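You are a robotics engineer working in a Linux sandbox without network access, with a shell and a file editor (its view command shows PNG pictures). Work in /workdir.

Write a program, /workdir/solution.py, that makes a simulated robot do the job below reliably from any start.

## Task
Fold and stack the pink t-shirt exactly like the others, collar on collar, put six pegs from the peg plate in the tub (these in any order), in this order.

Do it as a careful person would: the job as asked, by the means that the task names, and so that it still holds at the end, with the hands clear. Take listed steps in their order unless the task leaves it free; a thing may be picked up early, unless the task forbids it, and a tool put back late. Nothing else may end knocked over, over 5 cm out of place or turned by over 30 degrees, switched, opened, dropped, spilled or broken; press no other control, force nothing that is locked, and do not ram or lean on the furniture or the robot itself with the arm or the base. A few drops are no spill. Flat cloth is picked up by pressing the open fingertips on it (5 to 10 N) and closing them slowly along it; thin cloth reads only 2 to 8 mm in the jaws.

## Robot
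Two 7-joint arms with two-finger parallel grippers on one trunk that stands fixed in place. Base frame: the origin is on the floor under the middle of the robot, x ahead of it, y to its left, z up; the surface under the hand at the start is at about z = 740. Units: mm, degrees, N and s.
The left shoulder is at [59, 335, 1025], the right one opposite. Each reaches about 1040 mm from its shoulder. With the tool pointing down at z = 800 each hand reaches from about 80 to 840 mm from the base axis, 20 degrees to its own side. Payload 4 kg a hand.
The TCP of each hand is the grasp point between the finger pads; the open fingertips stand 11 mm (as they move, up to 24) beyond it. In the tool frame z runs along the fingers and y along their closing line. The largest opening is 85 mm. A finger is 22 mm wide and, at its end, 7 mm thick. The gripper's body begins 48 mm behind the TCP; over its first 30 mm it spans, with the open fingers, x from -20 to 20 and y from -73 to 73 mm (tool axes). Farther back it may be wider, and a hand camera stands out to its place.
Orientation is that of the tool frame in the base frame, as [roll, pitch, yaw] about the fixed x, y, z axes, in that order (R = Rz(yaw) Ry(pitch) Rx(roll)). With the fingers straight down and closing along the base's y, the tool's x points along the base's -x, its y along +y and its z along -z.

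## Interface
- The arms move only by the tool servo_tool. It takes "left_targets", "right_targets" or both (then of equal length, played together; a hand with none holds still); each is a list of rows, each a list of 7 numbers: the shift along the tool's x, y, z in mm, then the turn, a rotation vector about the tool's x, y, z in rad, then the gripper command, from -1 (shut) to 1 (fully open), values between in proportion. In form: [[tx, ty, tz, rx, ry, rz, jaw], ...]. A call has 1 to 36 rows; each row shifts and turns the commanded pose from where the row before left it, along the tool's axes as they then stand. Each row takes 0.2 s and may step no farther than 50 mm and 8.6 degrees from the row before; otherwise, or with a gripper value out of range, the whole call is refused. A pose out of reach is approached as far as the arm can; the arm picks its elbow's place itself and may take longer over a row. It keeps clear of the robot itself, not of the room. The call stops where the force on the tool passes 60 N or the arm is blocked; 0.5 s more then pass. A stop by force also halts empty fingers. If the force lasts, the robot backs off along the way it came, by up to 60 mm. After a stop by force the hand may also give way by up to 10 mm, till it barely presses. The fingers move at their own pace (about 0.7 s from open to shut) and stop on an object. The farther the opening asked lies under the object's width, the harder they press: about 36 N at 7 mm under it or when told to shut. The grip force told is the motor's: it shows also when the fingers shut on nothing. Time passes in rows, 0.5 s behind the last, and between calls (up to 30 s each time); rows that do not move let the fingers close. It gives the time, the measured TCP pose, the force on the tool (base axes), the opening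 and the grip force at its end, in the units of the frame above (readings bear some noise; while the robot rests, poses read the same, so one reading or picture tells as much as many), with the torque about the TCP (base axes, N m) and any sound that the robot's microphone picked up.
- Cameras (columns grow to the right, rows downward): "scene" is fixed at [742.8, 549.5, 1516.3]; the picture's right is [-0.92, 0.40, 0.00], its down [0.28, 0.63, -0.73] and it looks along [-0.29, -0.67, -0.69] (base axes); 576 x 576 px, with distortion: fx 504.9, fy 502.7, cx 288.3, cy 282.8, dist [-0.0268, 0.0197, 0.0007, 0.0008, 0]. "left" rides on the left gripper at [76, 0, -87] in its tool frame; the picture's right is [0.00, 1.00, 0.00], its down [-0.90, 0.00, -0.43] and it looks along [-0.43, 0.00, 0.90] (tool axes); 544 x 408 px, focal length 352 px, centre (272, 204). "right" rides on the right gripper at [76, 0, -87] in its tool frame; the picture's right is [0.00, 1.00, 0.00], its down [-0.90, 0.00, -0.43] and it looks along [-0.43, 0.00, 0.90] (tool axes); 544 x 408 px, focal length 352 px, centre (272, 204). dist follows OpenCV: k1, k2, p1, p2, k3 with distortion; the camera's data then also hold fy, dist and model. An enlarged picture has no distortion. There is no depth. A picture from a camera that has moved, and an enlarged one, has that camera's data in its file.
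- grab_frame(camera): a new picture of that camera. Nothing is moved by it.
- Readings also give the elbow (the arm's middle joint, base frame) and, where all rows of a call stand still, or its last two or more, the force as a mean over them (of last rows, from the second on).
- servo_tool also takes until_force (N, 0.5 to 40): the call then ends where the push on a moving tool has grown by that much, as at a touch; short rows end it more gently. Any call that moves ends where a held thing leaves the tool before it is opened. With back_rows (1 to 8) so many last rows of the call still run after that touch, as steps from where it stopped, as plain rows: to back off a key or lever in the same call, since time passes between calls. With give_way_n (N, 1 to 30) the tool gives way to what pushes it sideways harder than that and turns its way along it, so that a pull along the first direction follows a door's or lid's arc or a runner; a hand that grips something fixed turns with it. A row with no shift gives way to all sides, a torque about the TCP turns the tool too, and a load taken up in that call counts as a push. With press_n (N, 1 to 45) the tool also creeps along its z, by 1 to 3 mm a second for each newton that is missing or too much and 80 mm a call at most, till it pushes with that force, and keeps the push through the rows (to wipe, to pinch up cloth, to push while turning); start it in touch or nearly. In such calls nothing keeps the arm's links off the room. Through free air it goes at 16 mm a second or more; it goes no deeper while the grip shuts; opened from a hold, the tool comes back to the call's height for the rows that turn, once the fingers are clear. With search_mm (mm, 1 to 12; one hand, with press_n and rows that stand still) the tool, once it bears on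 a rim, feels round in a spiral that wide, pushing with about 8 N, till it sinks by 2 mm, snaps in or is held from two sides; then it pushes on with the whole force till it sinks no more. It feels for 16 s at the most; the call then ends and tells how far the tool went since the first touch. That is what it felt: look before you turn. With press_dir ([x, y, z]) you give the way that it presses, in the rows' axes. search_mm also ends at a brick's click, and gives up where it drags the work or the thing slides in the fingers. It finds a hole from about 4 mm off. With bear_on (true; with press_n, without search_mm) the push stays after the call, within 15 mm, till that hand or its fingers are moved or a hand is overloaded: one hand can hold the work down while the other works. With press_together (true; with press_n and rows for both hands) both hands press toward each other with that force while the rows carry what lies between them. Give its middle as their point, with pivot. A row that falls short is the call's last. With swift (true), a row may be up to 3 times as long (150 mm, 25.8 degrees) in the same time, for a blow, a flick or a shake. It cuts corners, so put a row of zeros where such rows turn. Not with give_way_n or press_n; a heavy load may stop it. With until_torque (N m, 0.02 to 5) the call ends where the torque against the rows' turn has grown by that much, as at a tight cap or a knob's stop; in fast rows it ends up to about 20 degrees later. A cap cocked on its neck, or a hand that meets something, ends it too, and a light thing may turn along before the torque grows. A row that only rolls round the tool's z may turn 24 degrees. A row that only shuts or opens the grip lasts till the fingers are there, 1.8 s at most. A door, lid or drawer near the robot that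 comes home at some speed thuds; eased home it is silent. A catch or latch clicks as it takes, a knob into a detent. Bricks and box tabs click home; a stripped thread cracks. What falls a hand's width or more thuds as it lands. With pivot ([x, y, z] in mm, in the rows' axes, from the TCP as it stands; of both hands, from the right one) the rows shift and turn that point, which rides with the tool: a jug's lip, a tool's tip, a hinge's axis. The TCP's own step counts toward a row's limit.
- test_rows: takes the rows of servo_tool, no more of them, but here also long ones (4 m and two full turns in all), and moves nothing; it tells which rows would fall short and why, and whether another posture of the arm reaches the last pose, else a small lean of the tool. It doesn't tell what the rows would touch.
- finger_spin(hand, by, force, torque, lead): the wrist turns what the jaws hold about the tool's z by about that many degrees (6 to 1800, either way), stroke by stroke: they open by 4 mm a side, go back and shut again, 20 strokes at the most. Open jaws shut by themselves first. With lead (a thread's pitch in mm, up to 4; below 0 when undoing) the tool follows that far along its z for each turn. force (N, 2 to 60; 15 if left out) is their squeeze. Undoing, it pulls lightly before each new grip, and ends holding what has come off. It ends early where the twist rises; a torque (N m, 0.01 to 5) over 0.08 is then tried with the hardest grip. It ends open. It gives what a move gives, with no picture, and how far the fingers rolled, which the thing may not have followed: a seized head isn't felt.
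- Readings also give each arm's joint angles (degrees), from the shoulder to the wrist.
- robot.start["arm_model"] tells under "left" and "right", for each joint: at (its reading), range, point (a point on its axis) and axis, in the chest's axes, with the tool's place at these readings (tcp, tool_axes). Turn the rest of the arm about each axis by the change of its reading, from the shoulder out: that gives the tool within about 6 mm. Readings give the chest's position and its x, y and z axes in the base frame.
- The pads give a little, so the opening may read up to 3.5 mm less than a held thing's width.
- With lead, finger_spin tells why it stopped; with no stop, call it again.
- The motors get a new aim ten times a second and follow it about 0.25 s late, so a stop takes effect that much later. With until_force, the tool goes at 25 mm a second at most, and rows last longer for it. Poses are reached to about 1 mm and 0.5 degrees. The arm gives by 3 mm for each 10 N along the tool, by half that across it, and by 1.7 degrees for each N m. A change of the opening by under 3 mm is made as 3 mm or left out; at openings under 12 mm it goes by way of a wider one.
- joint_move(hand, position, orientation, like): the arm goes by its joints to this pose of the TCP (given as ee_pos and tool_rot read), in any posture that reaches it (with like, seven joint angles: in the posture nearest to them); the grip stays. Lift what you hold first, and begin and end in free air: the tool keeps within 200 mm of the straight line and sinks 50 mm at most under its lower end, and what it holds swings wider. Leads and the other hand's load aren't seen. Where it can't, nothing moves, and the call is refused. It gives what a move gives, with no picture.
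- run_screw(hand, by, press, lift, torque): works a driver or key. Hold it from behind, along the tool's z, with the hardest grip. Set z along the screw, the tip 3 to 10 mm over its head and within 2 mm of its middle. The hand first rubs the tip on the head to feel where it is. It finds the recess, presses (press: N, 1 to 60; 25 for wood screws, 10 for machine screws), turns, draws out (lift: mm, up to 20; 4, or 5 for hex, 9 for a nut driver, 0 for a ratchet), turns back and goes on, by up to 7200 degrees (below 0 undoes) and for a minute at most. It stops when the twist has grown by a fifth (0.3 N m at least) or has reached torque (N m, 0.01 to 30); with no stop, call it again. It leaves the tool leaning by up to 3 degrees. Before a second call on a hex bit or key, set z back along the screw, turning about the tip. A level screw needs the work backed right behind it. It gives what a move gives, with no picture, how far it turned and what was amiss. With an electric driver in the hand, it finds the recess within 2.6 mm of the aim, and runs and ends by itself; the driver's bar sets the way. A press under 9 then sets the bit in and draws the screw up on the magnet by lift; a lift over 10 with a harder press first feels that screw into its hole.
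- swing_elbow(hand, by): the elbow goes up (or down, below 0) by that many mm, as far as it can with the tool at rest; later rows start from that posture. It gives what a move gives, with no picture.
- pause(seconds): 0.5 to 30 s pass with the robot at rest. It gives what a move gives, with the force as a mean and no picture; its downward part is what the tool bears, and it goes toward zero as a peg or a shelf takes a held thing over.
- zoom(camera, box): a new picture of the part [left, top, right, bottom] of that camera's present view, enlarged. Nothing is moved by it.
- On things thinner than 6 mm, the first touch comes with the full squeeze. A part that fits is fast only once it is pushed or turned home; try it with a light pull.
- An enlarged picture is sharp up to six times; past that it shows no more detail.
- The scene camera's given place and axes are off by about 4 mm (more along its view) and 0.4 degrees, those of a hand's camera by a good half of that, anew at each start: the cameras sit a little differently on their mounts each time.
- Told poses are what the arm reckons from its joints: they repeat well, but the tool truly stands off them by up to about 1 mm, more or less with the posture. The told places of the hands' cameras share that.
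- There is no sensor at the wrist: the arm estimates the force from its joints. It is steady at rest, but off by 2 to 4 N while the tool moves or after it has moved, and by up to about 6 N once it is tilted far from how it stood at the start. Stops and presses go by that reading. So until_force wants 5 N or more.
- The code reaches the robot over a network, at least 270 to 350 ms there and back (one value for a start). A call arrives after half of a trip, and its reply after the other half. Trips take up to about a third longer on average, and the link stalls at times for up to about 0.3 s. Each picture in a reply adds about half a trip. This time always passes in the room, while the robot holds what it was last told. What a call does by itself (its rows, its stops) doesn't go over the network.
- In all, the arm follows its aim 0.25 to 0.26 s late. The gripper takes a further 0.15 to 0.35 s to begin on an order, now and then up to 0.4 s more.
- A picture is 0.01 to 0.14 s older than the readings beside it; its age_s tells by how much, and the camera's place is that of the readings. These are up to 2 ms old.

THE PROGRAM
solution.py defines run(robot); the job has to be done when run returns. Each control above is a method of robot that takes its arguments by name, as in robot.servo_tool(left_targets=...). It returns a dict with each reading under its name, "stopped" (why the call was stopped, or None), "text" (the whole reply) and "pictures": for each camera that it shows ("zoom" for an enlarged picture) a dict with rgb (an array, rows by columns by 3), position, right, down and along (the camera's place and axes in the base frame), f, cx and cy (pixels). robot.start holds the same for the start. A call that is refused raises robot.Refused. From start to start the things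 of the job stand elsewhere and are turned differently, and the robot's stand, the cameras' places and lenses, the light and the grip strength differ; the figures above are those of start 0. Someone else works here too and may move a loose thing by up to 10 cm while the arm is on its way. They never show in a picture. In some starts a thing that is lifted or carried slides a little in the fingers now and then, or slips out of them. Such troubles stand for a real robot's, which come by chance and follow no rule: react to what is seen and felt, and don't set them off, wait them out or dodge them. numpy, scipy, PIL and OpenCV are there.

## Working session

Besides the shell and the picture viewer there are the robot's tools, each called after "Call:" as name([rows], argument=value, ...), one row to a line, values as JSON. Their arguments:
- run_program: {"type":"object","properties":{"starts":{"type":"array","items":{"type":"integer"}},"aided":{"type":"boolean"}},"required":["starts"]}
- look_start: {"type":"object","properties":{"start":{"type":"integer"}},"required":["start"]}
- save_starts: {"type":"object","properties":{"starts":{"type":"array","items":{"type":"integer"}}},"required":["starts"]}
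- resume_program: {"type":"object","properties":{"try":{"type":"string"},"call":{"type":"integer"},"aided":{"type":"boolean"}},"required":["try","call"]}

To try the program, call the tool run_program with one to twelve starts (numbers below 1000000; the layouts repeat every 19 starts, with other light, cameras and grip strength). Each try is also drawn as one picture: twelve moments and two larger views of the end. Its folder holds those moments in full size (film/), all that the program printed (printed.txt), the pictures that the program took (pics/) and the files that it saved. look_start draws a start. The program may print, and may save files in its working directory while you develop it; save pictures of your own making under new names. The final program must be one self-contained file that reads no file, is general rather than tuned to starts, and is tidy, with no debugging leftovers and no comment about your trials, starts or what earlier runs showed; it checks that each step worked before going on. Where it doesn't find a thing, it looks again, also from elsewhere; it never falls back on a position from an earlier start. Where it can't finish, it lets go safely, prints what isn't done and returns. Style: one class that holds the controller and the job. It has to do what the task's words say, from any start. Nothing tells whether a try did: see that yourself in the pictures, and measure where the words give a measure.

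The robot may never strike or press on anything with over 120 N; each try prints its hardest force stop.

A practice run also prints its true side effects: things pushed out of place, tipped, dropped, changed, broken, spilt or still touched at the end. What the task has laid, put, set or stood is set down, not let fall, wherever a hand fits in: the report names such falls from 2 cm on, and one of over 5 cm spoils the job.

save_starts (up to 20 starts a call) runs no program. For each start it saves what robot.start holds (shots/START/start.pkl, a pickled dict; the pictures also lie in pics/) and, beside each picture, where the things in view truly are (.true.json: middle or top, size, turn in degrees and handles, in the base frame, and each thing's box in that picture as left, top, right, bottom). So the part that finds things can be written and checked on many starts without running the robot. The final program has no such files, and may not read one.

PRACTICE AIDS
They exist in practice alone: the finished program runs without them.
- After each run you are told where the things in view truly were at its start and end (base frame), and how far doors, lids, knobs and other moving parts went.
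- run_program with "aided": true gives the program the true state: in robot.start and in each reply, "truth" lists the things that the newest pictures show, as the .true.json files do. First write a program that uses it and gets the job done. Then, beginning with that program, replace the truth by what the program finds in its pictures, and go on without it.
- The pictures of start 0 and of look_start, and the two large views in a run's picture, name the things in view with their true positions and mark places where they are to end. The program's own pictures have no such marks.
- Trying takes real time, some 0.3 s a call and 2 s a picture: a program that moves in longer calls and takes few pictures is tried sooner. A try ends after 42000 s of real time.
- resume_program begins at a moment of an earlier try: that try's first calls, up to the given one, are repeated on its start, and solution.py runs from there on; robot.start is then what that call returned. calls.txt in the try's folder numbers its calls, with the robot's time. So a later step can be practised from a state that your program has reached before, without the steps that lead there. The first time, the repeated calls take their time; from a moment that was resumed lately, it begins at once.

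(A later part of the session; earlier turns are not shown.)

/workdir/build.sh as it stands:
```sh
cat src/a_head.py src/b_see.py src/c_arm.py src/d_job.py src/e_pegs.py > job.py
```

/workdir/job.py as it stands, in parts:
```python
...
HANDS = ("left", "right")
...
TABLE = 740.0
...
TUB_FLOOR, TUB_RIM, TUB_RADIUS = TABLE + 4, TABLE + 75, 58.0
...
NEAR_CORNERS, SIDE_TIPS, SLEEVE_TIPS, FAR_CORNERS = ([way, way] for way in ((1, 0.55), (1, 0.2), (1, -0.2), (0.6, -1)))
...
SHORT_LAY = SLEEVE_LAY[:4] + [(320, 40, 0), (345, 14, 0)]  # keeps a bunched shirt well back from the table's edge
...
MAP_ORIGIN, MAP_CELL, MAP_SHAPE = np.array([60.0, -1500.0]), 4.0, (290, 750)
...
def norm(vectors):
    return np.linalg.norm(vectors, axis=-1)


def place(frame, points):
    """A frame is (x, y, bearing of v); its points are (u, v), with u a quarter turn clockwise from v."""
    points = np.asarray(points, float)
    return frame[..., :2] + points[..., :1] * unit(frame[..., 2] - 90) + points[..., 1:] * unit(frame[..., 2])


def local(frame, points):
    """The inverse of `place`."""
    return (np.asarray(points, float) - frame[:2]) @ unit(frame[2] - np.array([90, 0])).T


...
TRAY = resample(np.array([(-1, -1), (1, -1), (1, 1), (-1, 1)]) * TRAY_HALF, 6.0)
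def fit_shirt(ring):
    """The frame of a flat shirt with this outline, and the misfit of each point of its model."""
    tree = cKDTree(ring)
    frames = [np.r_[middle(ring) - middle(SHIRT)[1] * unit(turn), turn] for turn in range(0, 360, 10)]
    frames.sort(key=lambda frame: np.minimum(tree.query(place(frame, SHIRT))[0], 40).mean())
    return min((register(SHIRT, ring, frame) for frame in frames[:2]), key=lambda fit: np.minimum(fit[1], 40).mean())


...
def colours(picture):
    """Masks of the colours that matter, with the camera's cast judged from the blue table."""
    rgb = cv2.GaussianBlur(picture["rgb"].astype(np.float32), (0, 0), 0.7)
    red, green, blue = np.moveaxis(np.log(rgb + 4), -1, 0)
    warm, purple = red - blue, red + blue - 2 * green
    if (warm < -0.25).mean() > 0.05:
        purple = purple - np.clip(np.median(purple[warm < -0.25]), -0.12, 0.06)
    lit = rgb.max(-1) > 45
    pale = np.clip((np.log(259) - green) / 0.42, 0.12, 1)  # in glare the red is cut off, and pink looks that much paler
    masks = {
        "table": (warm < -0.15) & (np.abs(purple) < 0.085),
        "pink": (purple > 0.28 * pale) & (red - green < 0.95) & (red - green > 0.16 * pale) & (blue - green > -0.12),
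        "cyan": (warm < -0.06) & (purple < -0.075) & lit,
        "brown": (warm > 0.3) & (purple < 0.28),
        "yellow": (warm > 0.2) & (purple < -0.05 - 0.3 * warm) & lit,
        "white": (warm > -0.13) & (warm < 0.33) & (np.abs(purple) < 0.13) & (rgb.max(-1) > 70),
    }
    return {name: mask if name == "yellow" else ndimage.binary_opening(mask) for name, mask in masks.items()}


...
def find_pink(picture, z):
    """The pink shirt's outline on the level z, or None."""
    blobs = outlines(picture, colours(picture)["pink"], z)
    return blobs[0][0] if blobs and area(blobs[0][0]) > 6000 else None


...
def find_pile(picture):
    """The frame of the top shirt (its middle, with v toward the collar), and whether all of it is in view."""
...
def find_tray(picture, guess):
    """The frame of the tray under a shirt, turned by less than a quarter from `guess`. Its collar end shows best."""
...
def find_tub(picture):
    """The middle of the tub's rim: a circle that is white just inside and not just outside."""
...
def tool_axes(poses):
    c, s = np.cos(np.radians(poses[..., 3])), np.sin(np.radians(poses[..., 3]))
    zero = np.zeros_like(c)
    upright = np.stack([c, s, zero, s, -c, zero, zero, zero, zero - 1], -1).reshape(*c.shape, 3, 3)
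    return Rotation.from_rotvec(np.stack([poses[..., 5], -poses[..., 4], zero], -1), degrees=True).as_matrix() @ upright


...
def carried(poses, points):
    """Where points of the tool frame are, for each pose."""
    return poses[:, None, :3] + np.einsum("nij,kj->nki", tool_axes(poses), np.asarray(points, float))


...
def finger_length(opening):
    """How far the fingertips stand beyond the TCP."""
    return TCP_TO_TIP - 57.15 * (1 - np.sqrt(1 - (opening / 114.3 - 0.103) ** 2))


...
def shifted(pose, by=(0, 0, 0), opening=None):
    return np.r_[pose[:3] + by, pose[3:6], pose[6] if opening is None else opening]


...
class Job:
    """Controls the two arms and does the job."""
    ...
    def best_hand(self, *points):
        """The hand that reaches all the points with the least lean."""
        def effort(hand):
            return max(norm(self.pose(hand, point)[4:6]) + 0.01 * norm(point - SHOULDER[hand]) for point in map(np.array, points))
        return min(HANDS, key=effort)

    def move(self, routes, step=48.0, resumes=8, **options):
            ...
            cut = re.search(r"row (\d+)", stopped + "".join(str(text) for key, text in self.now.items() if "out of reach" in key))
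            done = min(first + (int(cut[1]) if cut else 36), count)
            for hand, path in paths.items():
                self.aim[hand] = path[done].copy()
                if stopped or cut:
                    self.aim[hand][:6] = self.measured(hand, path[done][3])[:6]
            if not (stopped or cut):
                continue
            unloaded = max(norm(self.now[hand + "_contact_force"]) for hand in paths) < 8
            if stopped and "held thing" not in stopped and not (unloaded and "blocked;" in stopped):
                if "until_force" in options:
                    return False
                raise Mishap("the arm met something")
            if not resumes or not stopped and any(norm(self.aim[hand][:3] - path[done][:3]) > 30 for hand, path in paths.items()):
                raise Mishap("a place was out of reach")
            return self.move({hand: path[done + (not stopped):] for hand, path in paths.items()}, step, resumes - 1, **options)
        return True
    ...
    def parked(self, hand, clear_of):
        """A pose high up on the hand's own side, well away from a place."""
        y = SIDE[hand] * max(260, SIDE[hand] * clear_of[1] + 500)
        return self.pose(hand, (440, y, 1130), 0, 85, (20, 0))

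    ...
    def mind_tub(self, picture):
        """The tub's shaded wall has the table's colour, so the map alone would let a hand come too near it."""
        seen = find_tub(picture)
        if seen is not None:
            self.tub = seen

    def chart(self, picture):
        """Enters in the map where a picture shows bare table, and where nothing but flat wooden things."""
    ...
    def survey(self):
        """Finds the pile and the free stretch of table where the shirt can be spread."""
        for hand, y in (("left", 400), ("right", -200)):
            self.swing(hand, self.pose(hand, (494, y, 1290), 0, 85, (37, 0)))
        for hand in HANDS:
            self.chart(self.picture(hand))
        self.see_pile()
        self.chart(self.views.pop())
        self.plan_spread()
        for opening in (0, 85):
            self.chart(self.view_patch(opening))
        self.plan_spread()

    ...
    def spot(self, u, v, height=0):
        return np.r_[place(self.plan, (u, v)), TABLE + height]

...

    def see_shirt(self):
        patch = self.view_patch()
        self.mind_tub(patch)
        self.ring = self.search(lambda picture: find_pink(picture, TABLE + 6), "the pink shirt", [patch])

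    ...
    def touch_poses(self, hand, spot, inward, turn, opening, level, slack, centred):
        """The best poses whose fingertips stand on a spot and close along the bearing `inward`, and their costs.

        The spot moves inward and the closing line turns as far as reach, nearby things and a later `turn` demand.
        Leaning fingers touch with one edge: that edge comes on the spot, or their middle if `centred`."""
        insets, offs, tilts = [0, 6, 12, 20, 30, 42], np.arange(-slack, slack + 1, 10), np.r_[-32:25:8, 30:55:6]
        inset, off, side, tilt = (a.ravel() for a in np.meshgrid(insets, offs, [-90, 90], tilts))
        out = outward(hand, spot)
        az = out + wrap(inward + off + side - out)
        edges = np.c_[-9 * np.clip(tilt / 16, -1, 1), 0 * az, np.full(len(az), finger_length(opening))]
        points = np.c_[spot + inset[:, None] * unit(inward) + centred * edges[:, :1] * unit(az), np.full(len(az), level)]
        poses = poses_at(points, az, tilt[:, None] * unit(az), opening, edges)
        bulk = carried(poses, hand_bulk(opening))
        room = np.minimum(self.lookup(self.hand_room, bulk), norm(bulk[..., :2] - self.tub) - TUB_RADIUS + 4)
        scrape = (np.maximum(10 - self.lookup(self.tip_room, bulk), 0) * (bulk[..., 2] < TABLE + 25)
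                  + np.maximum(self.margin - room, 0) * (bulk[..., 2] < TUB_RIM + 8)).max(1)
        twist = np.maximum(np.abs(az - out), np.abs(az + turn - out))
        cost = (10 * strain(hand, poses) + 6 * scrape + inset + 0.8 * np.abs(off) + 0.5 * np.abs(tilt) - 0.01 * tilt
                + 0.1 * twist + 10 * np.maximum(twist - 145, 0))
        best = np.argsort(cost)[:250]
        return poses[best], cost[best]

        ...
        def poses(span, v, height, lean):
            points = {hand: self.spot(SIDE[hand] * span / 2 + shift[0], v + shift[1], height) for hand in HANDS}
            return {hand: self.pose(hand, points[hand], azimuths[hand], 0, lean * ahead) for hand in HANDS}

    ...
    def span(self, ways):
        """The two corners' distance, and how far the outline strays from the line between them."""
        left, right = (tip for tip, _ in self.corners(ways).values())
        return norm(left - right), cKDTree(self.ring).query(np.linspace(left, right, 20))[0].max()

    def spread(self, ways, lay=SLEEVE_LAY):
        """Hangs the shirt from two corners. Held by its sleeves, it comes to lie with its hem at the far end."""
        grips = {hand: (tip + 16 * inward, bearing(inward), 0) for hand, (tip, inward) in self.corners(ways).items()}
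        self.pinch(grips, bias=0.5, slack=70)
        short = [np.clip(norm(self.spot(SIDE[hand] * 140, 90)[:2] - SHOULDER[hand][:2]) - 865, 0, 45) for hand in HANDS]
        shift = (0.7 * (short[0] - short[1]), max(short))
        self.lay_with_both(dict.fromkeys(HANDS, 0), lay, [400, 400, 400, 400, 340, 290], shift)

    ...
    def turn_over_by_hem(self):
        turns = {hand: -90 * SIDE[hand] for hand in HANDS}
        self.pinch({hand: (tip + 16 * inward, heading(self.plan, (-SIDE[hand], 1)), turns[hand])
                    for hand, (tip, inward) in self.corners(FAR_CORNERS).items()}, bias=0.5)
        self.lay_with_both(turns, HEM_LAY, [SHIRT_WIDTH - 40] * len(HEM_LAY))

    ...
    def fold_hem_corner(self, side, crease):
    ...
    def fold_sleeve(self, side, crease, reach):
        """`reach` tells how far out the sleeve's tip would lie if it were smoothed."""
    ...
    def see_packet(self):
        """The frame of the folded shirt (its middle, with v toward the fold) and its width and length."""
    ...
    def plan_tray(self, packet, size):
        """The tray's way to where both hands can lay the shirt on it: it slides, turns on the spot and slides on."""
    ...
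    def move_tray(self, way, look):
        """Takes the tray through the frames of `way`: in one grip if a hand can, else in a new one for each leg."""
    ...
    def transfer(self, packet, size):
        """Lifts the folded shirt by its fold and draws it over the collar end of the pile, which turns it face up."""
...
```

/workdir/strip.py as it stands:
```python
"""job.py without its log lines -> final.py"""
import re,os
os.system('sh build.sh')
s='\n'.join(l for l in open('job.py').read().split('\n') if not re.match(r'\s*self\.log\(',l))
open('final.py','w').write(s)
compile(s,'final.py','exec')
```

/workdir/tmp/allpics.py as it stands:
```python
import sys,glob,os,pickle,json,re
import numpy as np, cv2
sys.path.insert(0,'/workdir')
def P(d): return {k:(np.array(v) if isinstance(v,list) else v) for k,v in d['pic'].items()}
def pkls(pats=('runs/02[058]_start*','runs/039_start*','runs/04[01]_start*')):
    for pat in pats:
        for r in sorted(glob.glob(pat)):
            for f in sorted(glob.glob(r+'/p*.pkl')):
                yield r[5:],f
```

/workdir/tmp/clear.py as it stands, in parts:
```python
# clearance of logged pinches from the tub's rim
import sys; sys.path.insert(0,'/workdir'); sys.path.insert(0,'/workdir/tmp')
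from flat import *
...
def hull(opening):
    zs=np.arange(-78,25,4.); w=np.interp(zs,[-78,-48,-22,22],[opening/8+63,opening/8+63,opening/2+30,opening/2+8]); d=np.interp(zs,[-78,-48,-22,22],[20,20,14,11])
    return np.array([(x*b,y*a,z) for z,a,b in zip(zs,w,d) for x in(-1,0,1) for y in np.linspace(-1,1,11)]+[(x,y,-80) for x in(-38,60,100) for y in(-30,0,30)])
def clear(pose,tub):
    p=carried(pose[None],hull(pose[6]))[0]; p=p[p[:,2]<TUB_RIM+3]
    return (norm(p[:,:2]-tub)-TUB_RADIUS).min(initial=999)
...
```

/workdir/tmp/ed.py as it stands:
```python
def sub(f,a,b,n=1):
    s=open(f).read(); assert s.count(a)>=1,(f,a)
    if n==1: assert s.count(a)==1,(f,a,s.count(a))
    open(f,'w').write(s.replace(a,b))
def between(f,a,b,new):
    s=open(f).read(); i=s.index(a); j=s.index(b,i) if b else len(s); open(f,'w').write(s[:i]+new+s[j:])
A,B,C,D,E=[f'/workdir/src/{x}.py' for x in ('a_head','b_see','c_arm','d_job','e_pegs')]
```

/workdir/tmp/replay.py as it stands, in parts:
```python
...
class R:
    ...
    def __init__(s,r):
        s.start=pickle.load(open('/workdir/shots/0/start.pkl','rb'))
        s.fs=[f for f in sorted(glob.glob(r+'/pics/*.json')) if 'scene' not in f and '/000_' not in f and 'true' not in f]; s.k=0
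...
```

```bash
cd /workdir && cat > tmp/clear2.py <<'EOF'
# old against new pinch poses on recorded shirts: clearance from the tub and change of the grip
import sys; sys.path.insert(0,'/workdir/tmp')
from allpics import *
from itertools import groupby
import job as N_, job_v4a as O_
from job import *
from clear import clear
class Done(Exception): pass
class Rb: start=pickle.load(open('/workdir/shots/0/start.pkl','rb'))
def mk(M):
    class X(M.Job):
        def log(s,*a):
            if a[0]=='touch': s.cost=a[2]
        def move(s,routes,*a,**k):
            s.got={h:shifted(r[-1],(0,0,-85)) for h,r in routes.items()}; raise Done
    return X(Rb)
out=[]
for r,fs in groupby(pkls(sys.argv[1:]),key=lambda x:x[0]):
    D=[(f,pickle.load(open(f,'rb'))) for _,f in fs]; js=[mk(O_),mk(N_)]; seen=[]
    for f,d in D:
        p=P(d); st=d['stage']
        if 'survey' in st:
            for j in js: j.chart(p)
            seen.append(find_tub(p)); continue
        if 'see_shirt' not in st or 'stack' in st or 'track' in st: continue
        js[1].mind_tub(p); tub=js[1].tub; ring=find_pink(p,TABLE+6)
        if ring is None: continue
        fr,m=fit_shirt(ring)
        for j in js: j.plan=d['plan']; j.ring=ring; j.frame=fr; j.folder=j.best_hand(*(j.spot(u, v) for u in (-150, 150) for v in (100, 400)))
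        hem,bow=js[0].span(FAR_CORNERS)
        if m.mean()<24: steps={'hem+':lambda j:j.fold_hem_corner(1,88),'hem-':lambda j:j.fold_hem_corner(-1,88),'sl+':lambda j:j.fold_sleeve(1,88,240),'sl-':lambda j:j.fold_sleeve(-1,88,240)}
        elif -52<hem-324<15 and bow<25: steps={'over':lambda j:j.turn_over_by_hem()}
        else: steps={'near':lambda j:j.spread(NEAR_CORNERS)}
        for name,step in steps.items():
            for j in js:
                try: step(j)
                except Done: pass
                except ValueError: j.got={}
            for h in js[0].got:
                a,b=js[0].got[h],js[1].got[h]; tp=lambda q:(q[:3]+finger_length(q[6])*tool_axes(q)[:,2])[:2]
                out.append((round(clear(a,tub)),round(clear(b,tub)),r.replace('start',''),os.path.basename(f)[:3],name,h,round(norm(tp(a)-tp(b))),a[3:6].round().tolist(),b[3:6].round().tolist(),round(js[0].cost),round(js[1].cost)))
    S=np.array([t for t in seen if t is not None])
    if not len(S) or np.ptp(S,axis=0).max()>15: print('tub',r,[None if t is None else t.round().tolist() for t in seen])
pickle.dump(out,open('tmp/clear2_%s.pkl'%os.environ.get('TAG','a'),'wb'))
EOF
(TAG=a timeout 570 python3 tmp/clear2.py 'runs/025_start*' 'runs/041_start*' > tmp/s3a.txt 2>&1 &) ; TAG=b timeout 570 python3 tmp/clear2.py 'runs/020_start*' 'runs/028_start*' 'runs/039_start*' > tmp/s3b.txt 2>&1; sleep 5; cat tmp/s3a.txt tmp/s3b.txt
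cat > tmp/clear3.py <<'EOF'
import pickle,numpy as np
o=sorted(pickle.load(open('tmp/clear2_a.pkl','rb'))+pickle.load(open('tmp/clear2_b.pkl','rb')))
print(len(o),'changed',sum(x[7]!=x[8] or x[6]>1 for x in o)); [print(x) for x in o[:24]]
print('worst new'); [print(x) for x in sorted(o,key=lambda x:x[1])[:10]]
print('changed though far',[x for x in o if x[0]>40 and (x[7]!=x[8] or x[6]>1)][:12])
EOF
python3 tmp/clear3.py
```

```text
tub 028_start322 [[639.0, -6.0], [639.0, -25.0], None, [639.0, -26.0], [639.0, -26.0]]
946 changed 77
(-22, 15, '020_243', 'p08', 'sl+', 'right', 10, [-6.0, 42.0, -5.0], [14.0, 52.0, 13.0], 24, 56)
(-9, 19, '028_315', 'p09', 'hem-', 'right', 31, [-26.0, 22.0, -11.0], [-26.0, 0.0, -0.0], 17, 35)
(-7, 16, '039_400', 'p13', 'sl+', 'right', 15, [-7.0, 0.0, -0.0], [13.0, 53.0, 13.0], 15, 43)
(-4, 16, '020_258', 'p10', 'sl+', 'right', 29, [6.0, 0.0, 0.0], [26.0, 7.0, 4.0], 0, 52)
(-3, 14, '020_258', 'p09', 'over', 'left', 31, [-39.0, 42.0, -34.0], [-49.0, 35.0, -41.0], 55, 94)
(-2, 6, '025_277', 'p09', 'over', 'left', 8, [-49.0, 35.0, -41.0], [-49.0, 35.0, -41.0], 92, 122)
(-2, 16, '028_334', 'p10', 'sl+', 'right', 11, [27.0, 0.0, 0.0], [37.0, 6.0, 5.0], 48, 75)
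(-2, 16, '041_406', 'p08', 'sl+', 'right', 24, [35.0, 7.0, 5.0], [5.0, 48.0, 4.0], 57, 78)
(-1, 17, '025_296', 'p12', 'sl+', 'right', 29, [28.0, 7.0, 4.0], [38.0, 6.0, 5.0], 35, 74)
(0, 16, '028_316', 'p08', 'sl+', 'right', 24, [43.0, 0.0, 0.0], [3.0, 42.0, 2.0], 48, 63)
(0, 17, '020_253', 'p10', 'sl+', 'right', 25, [21.0, 0.0, 0.0], [1.0, 36.0, 1.0], 23, 48)
(1, 16, '020_235', 'p08', 'sl+', 'right', 6, [28.0, 0.0, 0.0], [38.0, 6.0, 5.0], 38, 57)
(1, 16, '028_310', 'p10', 'sl+', 'right', 4, [24.0, 0.0, 0.0], [44.0, 6.0, 6.0], 47, 69)
(1, 17, '028_311', 'p08', 'sl+', 'right', 19, [42.0, 6.0, 5.0], [12.0, 41.0, 9.0], 56, 70)
(2, 15, '039_893006', 'p12', 'sl+', 'right', 11, [0.0, 0.0, 0.0], [20.0, 8.0, 3.0], 1, 36)
(2, 15, '041_414', 'p09', 'sl+', 'right', 13, [35.0, 0.0, 0.0], [-5.0, 54.0, -5.0], 32, 42)
(2, 16, '028_322', 'p10', 'sl+', 'right', 5, [9.0, 8.0, 1.0], [29.0, 7.0, 4.0], 14, 34)
(2, 17, '020_239', 'p12', 'sl+', 'right', 5, [29.0, 0.0, 0.0], [39.0, 6.0, 5.0], 19, 38)
(3, 15, '039_400', 'p17', 'sl+', 'right', 12, [-4.0, 0.0, -0.0], [-4.0, 0.0, -0.0], 3, 15)
(3, 16, '025_276', 'p08', 'sl+', 'left', 13, [17.0, 0.0, 0.0], [27.0, 7.0, 4.0], 15, 42)
(3, 17, '025_277', 'p14', 'sl+', 'right', 23, [41.0, 0.0, 0.0], [11.0, 41.0, 8.0], 48, 64)
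(3, 17, '028_322', 'p08', 'sl+', 'right', 11, [9.0, 8.0, 1.0], [29.0, 7.0, 4.0], 14, 40)
(4, 14, '039_400', 'p15', 'sl+', 'right', 10, [-9.0, 0.0, -0.0], [-9.0, 0.0, -0.0], 23, 33)
(4, 15, '039_424', 'p10', 'sl+', 'right', 22, [32.0, 0.0, 0.0], [32.0, 0.0, 0.0], 46, 69)
worst new
(-2, 6, '025_277', 'p09', 'over', 'left', 8, [-49.0, 35.0, -41.0], [-49.0, 35.0, -41.0], 92, 122)
(-3, 14, '020_258', 'p09', 'over', 'left', 31, [-39.0, 42.0, -34.0], [-49.0, 35.0, -41.0], 55, 94)
(4, 14, '039_400', 'p15', 'sl+', 'right', 10, [-9.0, 0.0, -0.0], [-9.0, 0.0, -0.0], 23, 33)
(7, 14, '025_297', 'p08', 'sl+', 'right', 8, [6.0, 48.0, 5.0], [6.0, 48.0, 5.0], 46, 54)
(11, 14, '039_424', 'p13', 'sl+', 'right', 1, [-1.0, 42.0, -1.0], [-1.0, 54.0, -1.0], 64, 75)
(-22, 15, '020_243', 'p08', 'sl+', 'right', 10, [-6.0, 42.0, -5.0], [14.0, 52.0, 13.0], 24, 56)
(2, 15, '039_893006', 'p12', 'sl+', 'right', 11, [0.0, 0.0, 0.0], [20.0, 8.0, 3.0], 1, 36)
(2, 15, '041_414', 'p09', 'sl+', 'right', 13, [35.0, 0.0, 0.0], [-5.0, 54.0, -5.0], 32, 42)
(3, 15, '039_400', 'p17', 'sl+', 'right', 12, [-4.0, 0.0, -0.0], [-4.0, 0.0, -0.0], 3, 15)
(4, 15, '039_424', 'p10', 'sl+', 'right', 22, [32.0, 0.0, 0.0], [32.0, 0.0, 0.0], 46, 69)
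changed though far [(230, 214, '041_402', 'p16', 'near', 'left', 11, [-135.0, -11.0, -11.0], [-115.0, -7.0, -14.0], 49, 59), (280, 274, '039_415', 'p09', 'near', 'left', 4, [-128.0, -5.0, -6.0], [-128.0, -10.0, -13.0], 20, 24), (420, 384, '041_401', 'p10', 'near', 'right', 35, [-46.0, -6.0, 6.0], [-26.0, 0.0, -0.0], 105, 107), (430, 423, '041_401', 'p23', 'near', 'right', 8, [-32.0, -7.0, 4.0], [-32.0, -7.0, 4.0], 100, 102), (437, 439, '041_401', 'p30', 'near', 'right', 4, [-40.0, 0.0, -0.0], [-40.0, -6.0, 5.0], 48, 52)]
```

```bash
cd /workdir && python3 - <<'EOF'
import sys; sys.path.insert(0,'tmp')
from ed import *
sub(D,'- TUB_RADIUS + 4)','- TUB_RADIUS + 7)')
EOF
sh build.sh; cat > tmp/clear4.py <<'EOF'
# clearance from the tub along the whole path of each step
import sys; sys.path.insert(0,'/workdir/tmp')
from allpics import *
from itertools import groupby
from job import *
from clear import hull
class Rb: start=pickle.load(open('/workdir/shots/0/start.pkl','rb'))
def clear(poses,tub):
    p=carried(poses,hull(poses[:,6].max())); d=np.where(p[...,2]<TUB_RIM+3,norm(p[...,:2]-tub)-TUB_RADIUS,999).min(1); return d.min(),poses[d.argmin()]
class X(Job):
    def __init__(s):
        Job.__init__(s,Rb); s.now=dict(s.now); s.rec=[]
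        for h in HANDS: s.now[h+'_opening']=4.; s.now[h+'_contact_force']=[0,0,0]
    def log(s,*a): pass
    def move(s,routes,*a,**k):
        for h,r in routes.items():
            for g in r if isinstance(r,list) else [r]:
                g=np.array(g[0] if isinstance(g,tuple) else g); path=np.linspace(s.aim[h],g,8); path[1:,6]=g[6]
                if path[:,2].min()<900:
                    c,p=min(clear(path[1:],s.tub),clear(path[:2],s.tub),key=lambda x:x[0]); s.rec.append((round(c),sys._getframe(1).f_code.co_name,h,p.round().tolist()))
                s.aim[h]=g
        return True
    def swing(s,h,p): s.aim[h][:6]=p[:6]
    def straighten(s,h): pass
    def track(s,still): pass
    def edge(s,side,v): return 88.
out=[]
for r,fs in groupby(pkls(sys.argv[1:]),key=lambda x:x[0]):
    D=[(f,pickle.load(open(f,'rb'))) for _,f in fs]; j=X(); n=0; tray=False
    for f,d in D:
        p=P(d); st=d['stage']
        if 'survey' in st:
            j.chart(p); fr,wh=find_pile(p)
            if wh and 'see_pile' in st and find_tray(p,fr) is not None: j.pile,j.tray=fr,find_tray(p,fr)
            continue
        if 'see_shirt' not in st or 'track' in st: continue
        j.mind_tub(p); j.ring=find_pink(p,TABLE+6); j.plan=d['plan']
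        if j.ring is None: continue
        j.folder=j.best_hand(*(j.spot(u, v) for u in (-150, 150) for v in (100, 400)))
        if 'stack' in st:
            if tray or j.tray is None: continue
            tray=True; j.see_shirt=lambda:None
            def st_():
                home=j.tray; pk=j.see_packet(); way=j.plan_tray(*pk); j.move_tray(way,lambda:None); j.transfer(*pk); j.move_tray([way[1],way[0],home],lambda:None)
            steps={'stack':st_}
        else:
            n+=1
            if n>4: continue
            j.frame,m=fit_shirt(j.ring); hem,bow=j.span(FAR_CORNERS)
            if m.mean()<24: steps={'hem+':lambda:j.fold_hem_corner(1,88),'hem-':lambda:j.fold_hem_corner(-1,88),'sl+':lambda:j.fold_sleeve(1,88,240),'sl-':lambda:j.fold_sleeve(-1,88,240),'again':lambda:j.spread(SLEEVE_TIPS),'short':lambda:j.spread(SLEEVE_TIPS,SHORT_LAY)}
            elif -52<hem-324<15 and bow<25: steps={'over':lambda:j.turn_over_by_hem()}
            else: steps={'near':lambda:j.spread(NEAR_CORNERS)}
        for name,step in steps.items():
            for h in HANDS: j.aim[h]=j.parked(h,j.plan)
            j.rec=[]
            try: step()
            except (Mishap,ValueError) as e: print(r,name,e)
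            by={}
            for x in j.rec: by[x[1]]=min(by.get(x[1],x),x)
            for x in by.values(): out.append((x[0],r.replace('start',''),int(r.split('start')[1])%19,os.path.basename(f)[:3],name,*x[1:],local(j.plan,j.tub).round().tolist()))
pickle.dump(out,open('tmp/clear4_%s.pkl'%os.environ.get('TAG','a'),'wb'))
EOF
(TAG=a timeout 570 python3 tmp/clear4.py 'runs/025_start*' 'runs/041_start*' > tmp/s3a.txt 2>&1 &) ; TAG=b timeout 570 python3 tmp/clear4.py 'runs/020_start*' 'runs/028_start*' > tmp/s3b.txt 2>&1; sleep 15; cat tmp/s3a.txt tmp/s3b.txt
python3 - <<'EOF'
import pickle
o=sorted(pickle.load(open('/workdir/tmp/clear4_a.pkl','rb'))+pickle.load(open('/workdir/tmp/clear4_b.pkl','rb')))
print(len(o)); [print(x) for x in o[:30]]
EOF
```

```text
028_start313 stack the folded shirt has not the size of the others
1448
(-58, '025_272', 6, 'p22', 'stack', 'slide_tray', 'right', [735.0, -160.0, 769.0, 56.0, 10.0, 22.0, 0.0], [259.0, 57.0])
(-58, '025_291', 6, 'p18', 'stack', 'slide_tray', 'right', [719.0, -171.0, 769.0, 47.0, 22.0, 29.0, 0.0], [265.0, 58.0])
(0, '025_272', 6, 'p22', 'stack', 'pinch', 'left', [685.0, -344.0, 758.0, -65.0, 20.0, -43.0, 32.0], [259.0, 57.0])
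(3, '025_272', 6, 'p22', 'stack', 'transfer', 'left', [685.0, -342.0, 760.0, -65.0, 20.0, -43.0, 0.0], [259.0, 57.0])
(6, '025_277', 11, 'p09', 'over', 'pinch', 'left', [615.0, -440.0, 757.0, -49.0, 35.0, -41.0, 40.0], [242.0, 40.0])
(7, '025_272', 6, 'p10', 'sl-', 'let_go', 'right', [669.0, -363.0, 789.0, 18.0, 10.0, -44.0, 28.0], [260.0, 57.0])
(8, '025_296', 11, 'p09', 'again', 'pinch', 'left', [613.0, -423.0, 757.0, -34.0, 45.0, -30.0, 40.0], [242.0, 37.0])
(8, '025_296', 11, 'p09', 'short', 'pinch', 'left', [613.0, -423.0, 757.0, -34.0, 45.0, -30.0, 40.0], [242.0, 37.0])
(9, '020_243', 15, 'p08', 'sl+', 'pinch', 'right', [682.0, -11.0, 759.0, -6.0, 0.0, 0.0, 40.0], [328.0, 108.0])
(10, '020_230', 2, 'p08', 'again', 'pinch', 'left', [577.0, -119.0, 759.0, -9.0, 0.0, 0.0, 40.0], [339.0, 104.0])
(10, '020_230', 2, 'p08', 'short', 'pinch', 'left', [577.0, -119.0, 759.0, -9.0, 0.0, 0.0, 40.0], [339.0, 104.0])
(10, '020_258', 11, 'p10', 'again', 'pinch', 'left', [562.0, -360.0, 757.0, -11.0, 53.0, -11.0, 40.0], [230.0, 45.0])
(10, '020_258', 11, 'p10', 'short', 'pinch', 'left', [562.0, -360.0, 757.0, -11.0, 53.0, -11.0, 40.0], [230.0, 45.0])
(10, '028_310', 6, 'p10', 'again', 'pinch', 'left', [679.0, -274.0, 759.0, -9.0, 47.0, -8.0, 40.0], [245.0, 43.0])
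(10, '028_310', 6, 'p10', 'short', 'pinch', 'left', [679.0, -274.0, 759.0, -9.0, 47.0, -8.0, 40.0], [245.0, 43.0])
(10, '028_316', 12, 'p08', 'sl+', 'pinch', 'right', [549.0, -108.0, 759.0, 3.0, 48.0, 3.0, 40.0], [305.0, 92.0])
(11, '025_296', 11, 'p10', 'sl+', 'carry_over', 'right', [597.0, -374.0, 761.0, 28.0, 7.0, 4.0, 0.0], [243.0, 36.0])
(11, '025_296', 11, 'p10', 'sl+', 'pinch', 'right', [589.0, -358.0, 760.0, 28.0, 7.0, 4.0, 40.0], [243.0, 36.0])
(11, '028_334', 11, 'p10', 'again', 'pinch', 'left', [565.0, -359.0, 757.0, -14.0, 52.0, -13.0, 40.0], [242.0, 35.0])
(11, '028_334', 11, 'p10', 'short', 'pinch', 'left', [565.0, -359.0, 757.0, -14.0, 52.0, -13.0, 40.0], [242.0, 35.0])
(11, '041_407', 8, 'p08', 'sl+', 'pinch', 'right', [597.0, 52.0, 760.0, 4.0, 42.0, 3.0, 40.0], [321.0, 107.0])
(11, '041_414', 15, 'p09', 'sl+', 'pinch', 'right', [647.0, 33.0, 760.0, 5.0, 42.0, 4.0, 40.0], [327.0, 106.0])
(12, '020_243', 15, 'p08', 'again', 'pinch', 'left', [688.0, -14.0, 760.0, -5.0, 8.0, -1.0, 40.0], [328.0, 108.0])
(12, '020_243', 15, 'p08', 'short', 'pinch', 'left', [688.0, -14.0, 760.0, -5.0, 8.0, -1.0, 40.0], [328.0, 108.0])
(12, '020_253', 6, 'p10', 'again', 'pinch', 'left', [672.0, -278.0, 759.0, -9.0, 47.0, -7.0, 40.0], [259.0, 59.0])
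(12, '020_253', 6, 'p10', 'short', 'pinch', 'left', [672.0, -278.0, 759.0, -9.0, 47.0, -7.0, 40.0], [259.0, 59.0])
(12, '025_281', 15, 'p08', 'sl+', 'pinch', 'right', [671.0, -5.0, 759.0, -7.0, 0.0, 0.0, 40.0], [336.0, 110.0])
(12, '025_296', 11, 'p10', 'again', 'pinch', 'left', [571.0, -363.0, 759.0, -14.0, 47.0, -12.0, 40.0], [243.0, 36.0])
(12, '025_296', 11, 'p10', 'short', 'pinch', 'left', [571.0, -363.0, 759.0, -14.0, 47.0, -12.0, 40.0], [243.0, 36.0])
(12, '028_305', 1, 'p09', 'again', 'pinch', 'left', [555.0, -119.0, 759.0, 2.0, 48.0, 2.0, 40.0], [315.0, 90.0])
```

```bash
cd /workdir; grep -n "> tray\|> packet\|PIC" runs/025_start272/log.txt | sed -n 1,40p | cut -c1-200; grep -n "> tray" runs/025_start291/log.txt runs/028_start310/log.txt runs/020_start253/log.txt | cut -c1-220; cat > tmp/clear5.py <<'EOF'
import sys; sys.path.insert(0,'/workdir/tmp')
src=open('/workdir/tmp/clear4.py').read().split("out=[]")[0]; exec(src)
X.log=lambda s,*a: print('  ',[np.round(x).tolist() if not isinstance(x,(str,dict)) else x for x in a]) if a[0].startswith('tray') else None
T=[]
for r in sys.argv[1:]:
    j=X(); done=False
    for _,f in pkls(['runs/'+r]):
        d=pickle.load(open(f,'rb')); p=P(d); st=d['stage']
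        if 'survey' in st:
            j.chart(p); fr,wh=find_pile(p)
            if wh and 'see_pile' in st and find_tray(p,fr) is not None: j.pile,j.tray=fr,find_tray(p,fr)
        elif 'stack' in st and 'see_shirt' in st and not done:
            done=True; j.plan=d['plan']; j.ring=find_pink(p,TABLE+6); j.frame=j.plan; j.see_shirt=lambda:None
            pk=j.see_packet(); print(r,f,'tub',j.tub,'home',j.tray.round(),'packet',pk); home=j.tray; way=j.plan_tray(*pk); j.move_tray(way,lambda:None)
            im=np.dstack([j.table*200]*3).astype(np.uint8).copy(); px=lambda q:tuple(int(v) for v in ((q[:2]-MAP_ORIGIN)/MAP_CELL)[::-1])
            cv2.circle(im,px(j.tub),14,(0,0,255),1)
            for k,fr in enumerate([home]+way): cv2.polylines(im,[np.array([px(q) for q in place(fr,TRAY)])],True,(255,80*k,0),1)
            cv2.polylines(im,[np.array([px(q) for q in j.ring])],True,(200,0,255),1)
            T.append(cv2.resize(im[::-1,::-1][60:,200:620],None,fx=2,fy=2))
cv2.imwrite('/workdir/tmp/v.png',np.hstack(T))
EOF
python3 tmp/clear5.py 025_start272 025_start291
```

```text
4:  3 PIC p00_survey 
5:  4 PIC p01_survey 
8:  7 PIC p02_survey 
12: 11 PIC p03_survey 
15: 14 PIC p04_survey 
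18: 17 PIC p05_survey 
21: 20 PIC p06_survey 
24: 23 PIC p07_draw_out_heap 
32: 31 PIC p08_see_shirt 
44: 41 PIC p09_see_shirt 
56: 51 PIC p10_see_shirt 
69: 61 PIC p11_see_shirt 
81: 71 PIC p12_see_shirt 
94: 81 PIC p13_see_shirt 
106: 91 PIC p14_see_shirt 
119:101 PIC p15_see_shirt 
131:111 PIC p16_see_shirt 
142:119 PIC p17_fold_hem_corner 
155:128 PIC p18_fold_sleeve 
168:137 PIC p19_fold_hem_corner 
180:145 PIC p20_fold_sleeve 
194:154 PIC p21_stack 
197:157 PIC p22_stack 
198:> packet [668 -441 195] [189 227] in frame [-92 8] [110 236]
199:> tray plans [398 410 435]
200:> tray [586 -812 -16] [468 -708 -16] grip right [-78 -90 24 12] 68
211:168 PIC p23_stack 
212:> tray [466 -714 -14] [468 -708 -170] grip right [-78 90 -12 -4] 37
223:179 PIC p24_stack 
224:> tray [464 -714 -170] [432 -552 -170] grip right [-78 90 0 -12] 3
234:189 PIC p25_stack 
237:192 PIC p26_stack 
238:> packet [668 -441 195] [189 227] in frame [-91 7] [110 236]
250:201 PIC p27_stack 
251:> tray moved [8 -3 0.99]
252:> tray [435 -556 -169] [468 -708 -170] grip right [-78 90 0 -12] 3
273:211 PIC p28_stack 
274:> tray moved [8 7 6]
275:> tray [443 -549 -163] [468 -708 -170] grip right [-78 90 0 -12] 2
296:221 PIC p29_stack 
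runs/025_start291/log.txt:148:> tray plans [354 409 417]
runs/025_start291/log.txt:149:> tray [591 -813 -16] [468 -708 -16] grip right [-78 -90 36 12] 74
runs/025_start291/log.txt:161:> tray [476 -722 -10] [468 -708 -170] grip right [-78 90 0 4] 43
runs/025_start291/log.txt:172:> tray [469 -713 -170] [444 -540 -170] grip right [-78 90 0 -12] 3
runs/025_start291/log.txt:199:> tray moved [0.10 0.31 0.20]
runs/025_start291/log.txt:200:> tray [445 -539 -170] [468 -708 -170] grip right [-78 90 0 -12] 3
runs/025_start291/log.txt:211:> tray moved [-0.30 0.76 0.41]
runs/025_start291/log.txt:212:> tray [468 -707 -170] [468 -708 -16] grip right [-78 90 -12 -4] 33
runs/025_start291/log.txt:225:> tray moved [1.12 -7 0.21]
runs/025_start291/log.txt:226:> tray [469 -715 -15] [591 -813 -16] grip right [-78 -90 36 12] 74
runs/025_start291/log.txt:237:> tray moved [1.13 3 -1.13]
runs/028_start310/log.txt:124:> tray plans [242 262 295]
runs/028_start310/log.txt:125:> tray [591 -809 -16] [480 -672 -16] grip right [-78 -90 36 12]
runs/028_start310/log.txt:137:> tray [486 -685 -11] [480 -672 -170] grip right [-78 90 -12 -4]
runs/028_start310/log.txt:149:> tray [478 -669 -170] [444 -528 -170] grip right [-78 90 0 -12]
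runs/028_start310/log.txt:176:> tray moved [-0.50 2 0.50]
runs/028_start310/log.txt:177:> tray [440 -527 -170] [480 -672 -170] grip right [-78 90 0 -12]
runs/028_start310/log.txt:188:> tray moved [-3 0.83 0.43]
runs/028_start310/log.txt:189:> tray [477 -671 -170] [480 -672 -16] grip right [-78 90 -12 -4]
runs/028_start310/log.txt:201:> tray moved [3 0.08 -0.15]
runs/028_start310/log.txt:202:> tray [483 -672 -16] [591 -809 -16] grip right [-78 -90 36 12]
runs/028_start310/log.txt:214:> tray moved [0.04 6 -2]
runs/020_start253/log.txt:150:> tray plans [255 255 291]
runs/020_start253/log.txt:151:> tray [590 -812 -16] [492 -684 -16] grip right [-78 -90 36 12] 74
runs/020_start253/log.txt:163:> tray [497 -697 -11] [492 -684 -170] grip right [-78 90 0 4] 43
runs/020_start253/log.txt:174:> tray [493 -686 -170] [468 -528 -170] grip right [-78 90 0 -12] 3
runs/020_start253/log.txt:201:> tray moved [0.33 -0.24 -0.02]
runs/020_start253/log.txt:202:> tray [468 -528 -170] [492 -684 -170] grip right [-78 90 0 -12] 3
runs/020_start253/log.txt:213:> tray moved [0.03 -0.36 -0.34]
runs/020_start253/log.txt:214:> tray [492 -684 -170] [492 -684 -16] grip right [-78 90 -12 -4] 38
runs/020_start253/log.txt:227:> tray moved [2 -2 -1.14]
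runs/020_start253/log.txt:228:> tray [494 -686 -17] [590 -812 -16] grip right [-78 -90 36 12] 74
runs/020_start253/log.txt:239:> tray moved [-0.30 8 -3]
025_start272 runs/025_start272/p22_stack.pkl tub [ 736.1 -195. ] home [ 586. -812.  -16.] packet (array([ 668.08929443, -440.62243652,  195.18852901]), array([188.55248091, 226.71042557]))
   ['tray plans', [398.0, 410.0, 435.0]]
   ['tray', [586.0, -812.0, -16.0], [468.0, -708.0, -16.0], 'grip', 'right', [-78, -90, 24, 12]]
   ['tray', [468.0, -708.0, -16.0], [468.0, -708.0, -170.0], 'grip', 'right', [-78, 90, -12, -4]]
   ['tray', [468.0, -708.0, -170.0], [432.0, -552.0, -170.0], 'grip', 'right', [-78, 90, 0, -12]]
025_start291 runs/025_start291/p18_stack.pkl tub [ 741.8 -197.1] home [ 592. -813.  -15.] packet (array([ 701.95788574, -479.71289062,  189.52857971]), array([182.31671814, 237.5273069 ]))
   ['tray plans', [354.0, 410.0, 417.0]]
   ['tray', [592.0, -813.0, -15.0], [468.0, -708.0, -15.0], 'grip', 'right', [-78, -90, 36, 12]]
   ['tray', [468.0, -708.0, -15.0], [468.0, -708.0, -170.0], 'grip', 'right', [-78, 90, -12, -4]]
   ['tray', [468.0, -708.0, -170.0], [444.0, -540.0, -170.0], 'grip', 'right', [-78, 90, 0, -12]]
```

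View /workdir/tmp/v.png

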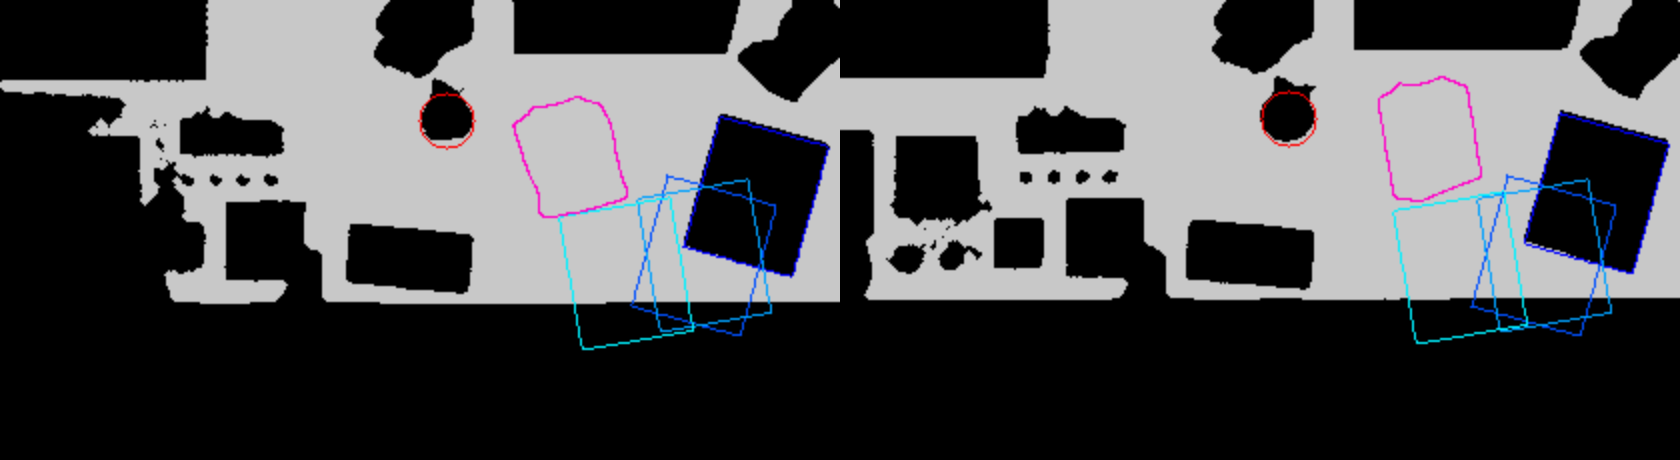

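```bash
cd /workdir && sed -i 's/tray=True; j.see_shirt=lambda:None/tray=True; j.see_shirt=lambda:None; j.frame=j.plan/' tmp/clear4.py && TAG=c python3 tmp/clear4.py runs/025_start272 runs/025_start291 runs/028_start313 && python3 - <<'EOF'
import pickle
o=sorted(pickle.load(open('/workdir/tmp/clear4_c.pkl','rb')))
[print(x) for x in o[:6]]; print([x for x in o if x[4]=='stack'][:3])
EOF
N=320 python3 tmp/fin2.py 041; grep -h "Not done" runs/041_start*/printed.txt
```

```text
(7, '025_272', 6, 'p10', 'sl-', 'let_go', 'right', [669.0, -363.0, 789.0, 18.0, 10.0, -44.0, 28.0], [260.0, 57.0])
(14, '025_291', 6, 'p11', 'over', 'pinch', 'left', [686.0, -331.0, 760.0, -37.0, 34.0, -25.0, 40.0], [266.0, 58.0])
(17, '025_272', 6, 'p09', 'over', 'pinch', 'left', [699.0, -336.0, 757.0, -27.0, 48.0, -25.0, 40.0], [259.0, 57.0])
(19, '025_272', 6, 'p10', 'sl-', 'carry_over', 'right', [672.0, -375.0, 783.0, 18.0, 10.0, -44.0, 0.0], [260.0, 57.0])
(20, '025_291', 6, 'p09', 'over', 'pinch', 'left', [706.0, -353.0, 757.0, -37.0, 43.0, -32.0, 40.0], [266.0, 58.0])
(26, '025_272', 6, 'p11', 'over', 'pinch', 'left', [674.0, -339.0, 759.0, -37.0, 38.0, -29.0, 40.0], [260.0, 57.0])
[(93, '025_291', 6, 'p18', 'stack', 'transfer', 'left', [604.0, -405.0, 784.0, -80.0, 9.0, -54.0, 0.0], [265.0, 58.0]), (97, '025_291', 6, 'p18', 'stack', 'pinch', 'left', [596.0, -409.0, 757.0, -80.0, 9.0, -53.0, 32.0], [265.0, 58.0]), (115, '025_272', 6, 'p22', 'stack', 'pinch', 'left', [557.0, -389.0, 760.0, -75.0, 9.0, -35.0, 32.0], [259.0, 57.0])]
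401 no stack
402 no stack
406 208_right beyond sides [ 5. -4.] fold/collar [29. -4.] size [189. 254.] turn 6 tray off [7. 0. 0.] pile in tray [ 5. -8.] [ 6. -5.]
407 443_right beyond sides [ 2. -7.] fold/collar [6. 6.] size [184. 241.] turn 3 tray off [ 5. 20. -1.] pile in tray [ 5. -6.] [ 5. -4.]
408 183_right beyond sides [-2. -5.] fold/collar [ 15. -11.] size [182. 233.] turn -1 tray off [ 6.  3. -1.] pile in tray [ 4. -6.] [ 3. -6.]
409 no stack
411 333_right beyond sides [ 3. -8.] fold/collar [6. 5.] size [184. 240.] turn 1 tray off [ -3. -19.  -1.] pile in tray [ 3. -9.] [ 4. -7.]
412 175_right beyond sides [-6. -5.] fold/collar [7. 2.] size [178. 238.] turn 0 tray off [ 1.  1. -0.] pile in tray [ 5. -5.] [ 3. -5.]
413 no stack
414 178_right beyond sides [ -0. -11.] fold/collar [10.  1.] size [178. 240.] turn 4 tray off [-1.  5. -0.] pile in tray [ 4. -5.] [ 4. -4.]
429 no stack
448 no stack
Not done: squaring the pink shirt on the pile (an edge is 29 mm off)
```

View /workdir/tmp/v.png

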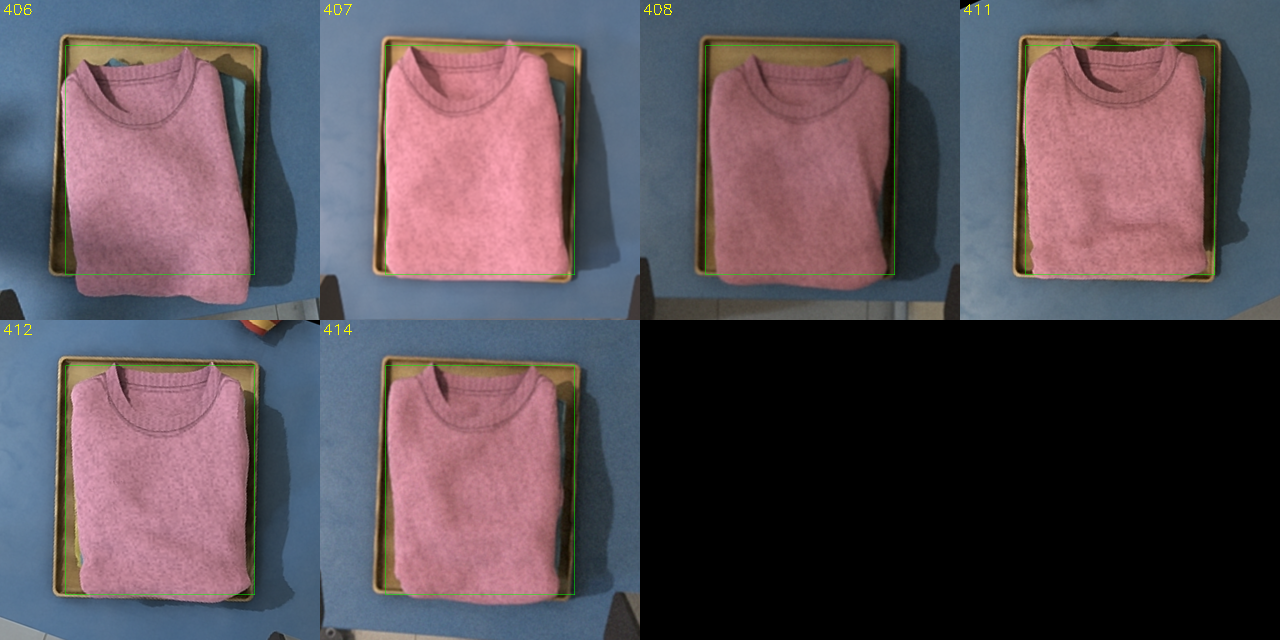

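```bash
cd /workdir
python3 strip.py && cp final.py solution.py && cp final.py tmp/final_v5.py && python3 -c "import solution" && python3 -m pyflakes solution.py 2>/dev/null; wc -l solution.py
```

```text
1312 solution.py
```

Call:
save_starts(starts=[1000,1001,1002,1003,1004,1005,1006,1007,1008,1009,1010,1011,1012,1013,1014,1015,1016,1017,1018,1019])

```text
shots/1000: start.pkl, pics/000_scene.true.json, pics/000_right.true.json, pics/000_left.true.json
shots/1001: start.pkl, pics/000_scene.true.json, pics/000_right.true.json, pics/000_left.true.json
shots/1002: start.pkl, pics/000_scene.true.json, pics/000_right.true.json, pics/000_left.true.json
shots/1003: start.pkl, pics/000_scene.true.json, pics/000_right.true.json, pics/000_left.true.json
shots/1004: start.pkl, pics/000_scene.true.json, pics/000_right.true.json, pics/000_left.true.json
shots/1005: start.pkl, pics/000_scene.true.json, pics/000_right.true.json, pics/000_left.true.json
shots/1006: start.pkl, pics/000_scene.true.json, pics/000_right.true.json, pics/000_left.true.json
shots/1007: start.pkl, pics/000_scene.true.json, pics/000_right.true.json, pics/000_left.true.json
shots/1008: start.pkl, pics/000_scene.true.json, pics/000_right.true.json, pics/000_left.true.json
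shots/1009: start.pkl, pics/000_scene.true.json, pics/000_right.true.json, pics/000_left.true.json
shots/1010: start.pkl, pics/000_scene.true.json, pics/000_right.true.json, pics/000_left.true.json
shots/1011: start.pkl, pics/000_scene.true.json, pics/000_right.true.json, pics/000_left.true.json
shots/1012: start.pkl, pics/000_scene.true.json, pics/000_right.true.json, pics/000_left.true.json
shots/1013: start.pkl, pics/000_scene.true.json, pics/000_right.true.json, pics/000_left.true.json
shots/1014: start.pkl, pics/000_scene.true.json, pics/000_right.true.json, pics/000_left.true.json
shots/1015: start.pkl, pics/000_scene.true.json, pics/000_right.true.json, pics/000_left.true.json
shots/1016: start.pkl, pics/000_scene.true.json, pics/000_right.true.json, pics/000_left.true.json
shots/1017: start.pkl, pics/000_scene.true.json, pics/000_right.true.json, pics/000_left.true.json
shots/1018: start.pkl, pics/000_scene.true.json, pics/000_right.true.json, pics/000_left.true.json
shots/1019: start.pkl, pics/000_scene.true.json, pics/000_right.true.json, pics/000_left.true.json
```

```bash
ls /workdir/shots | wc -l
```

```text
39
```

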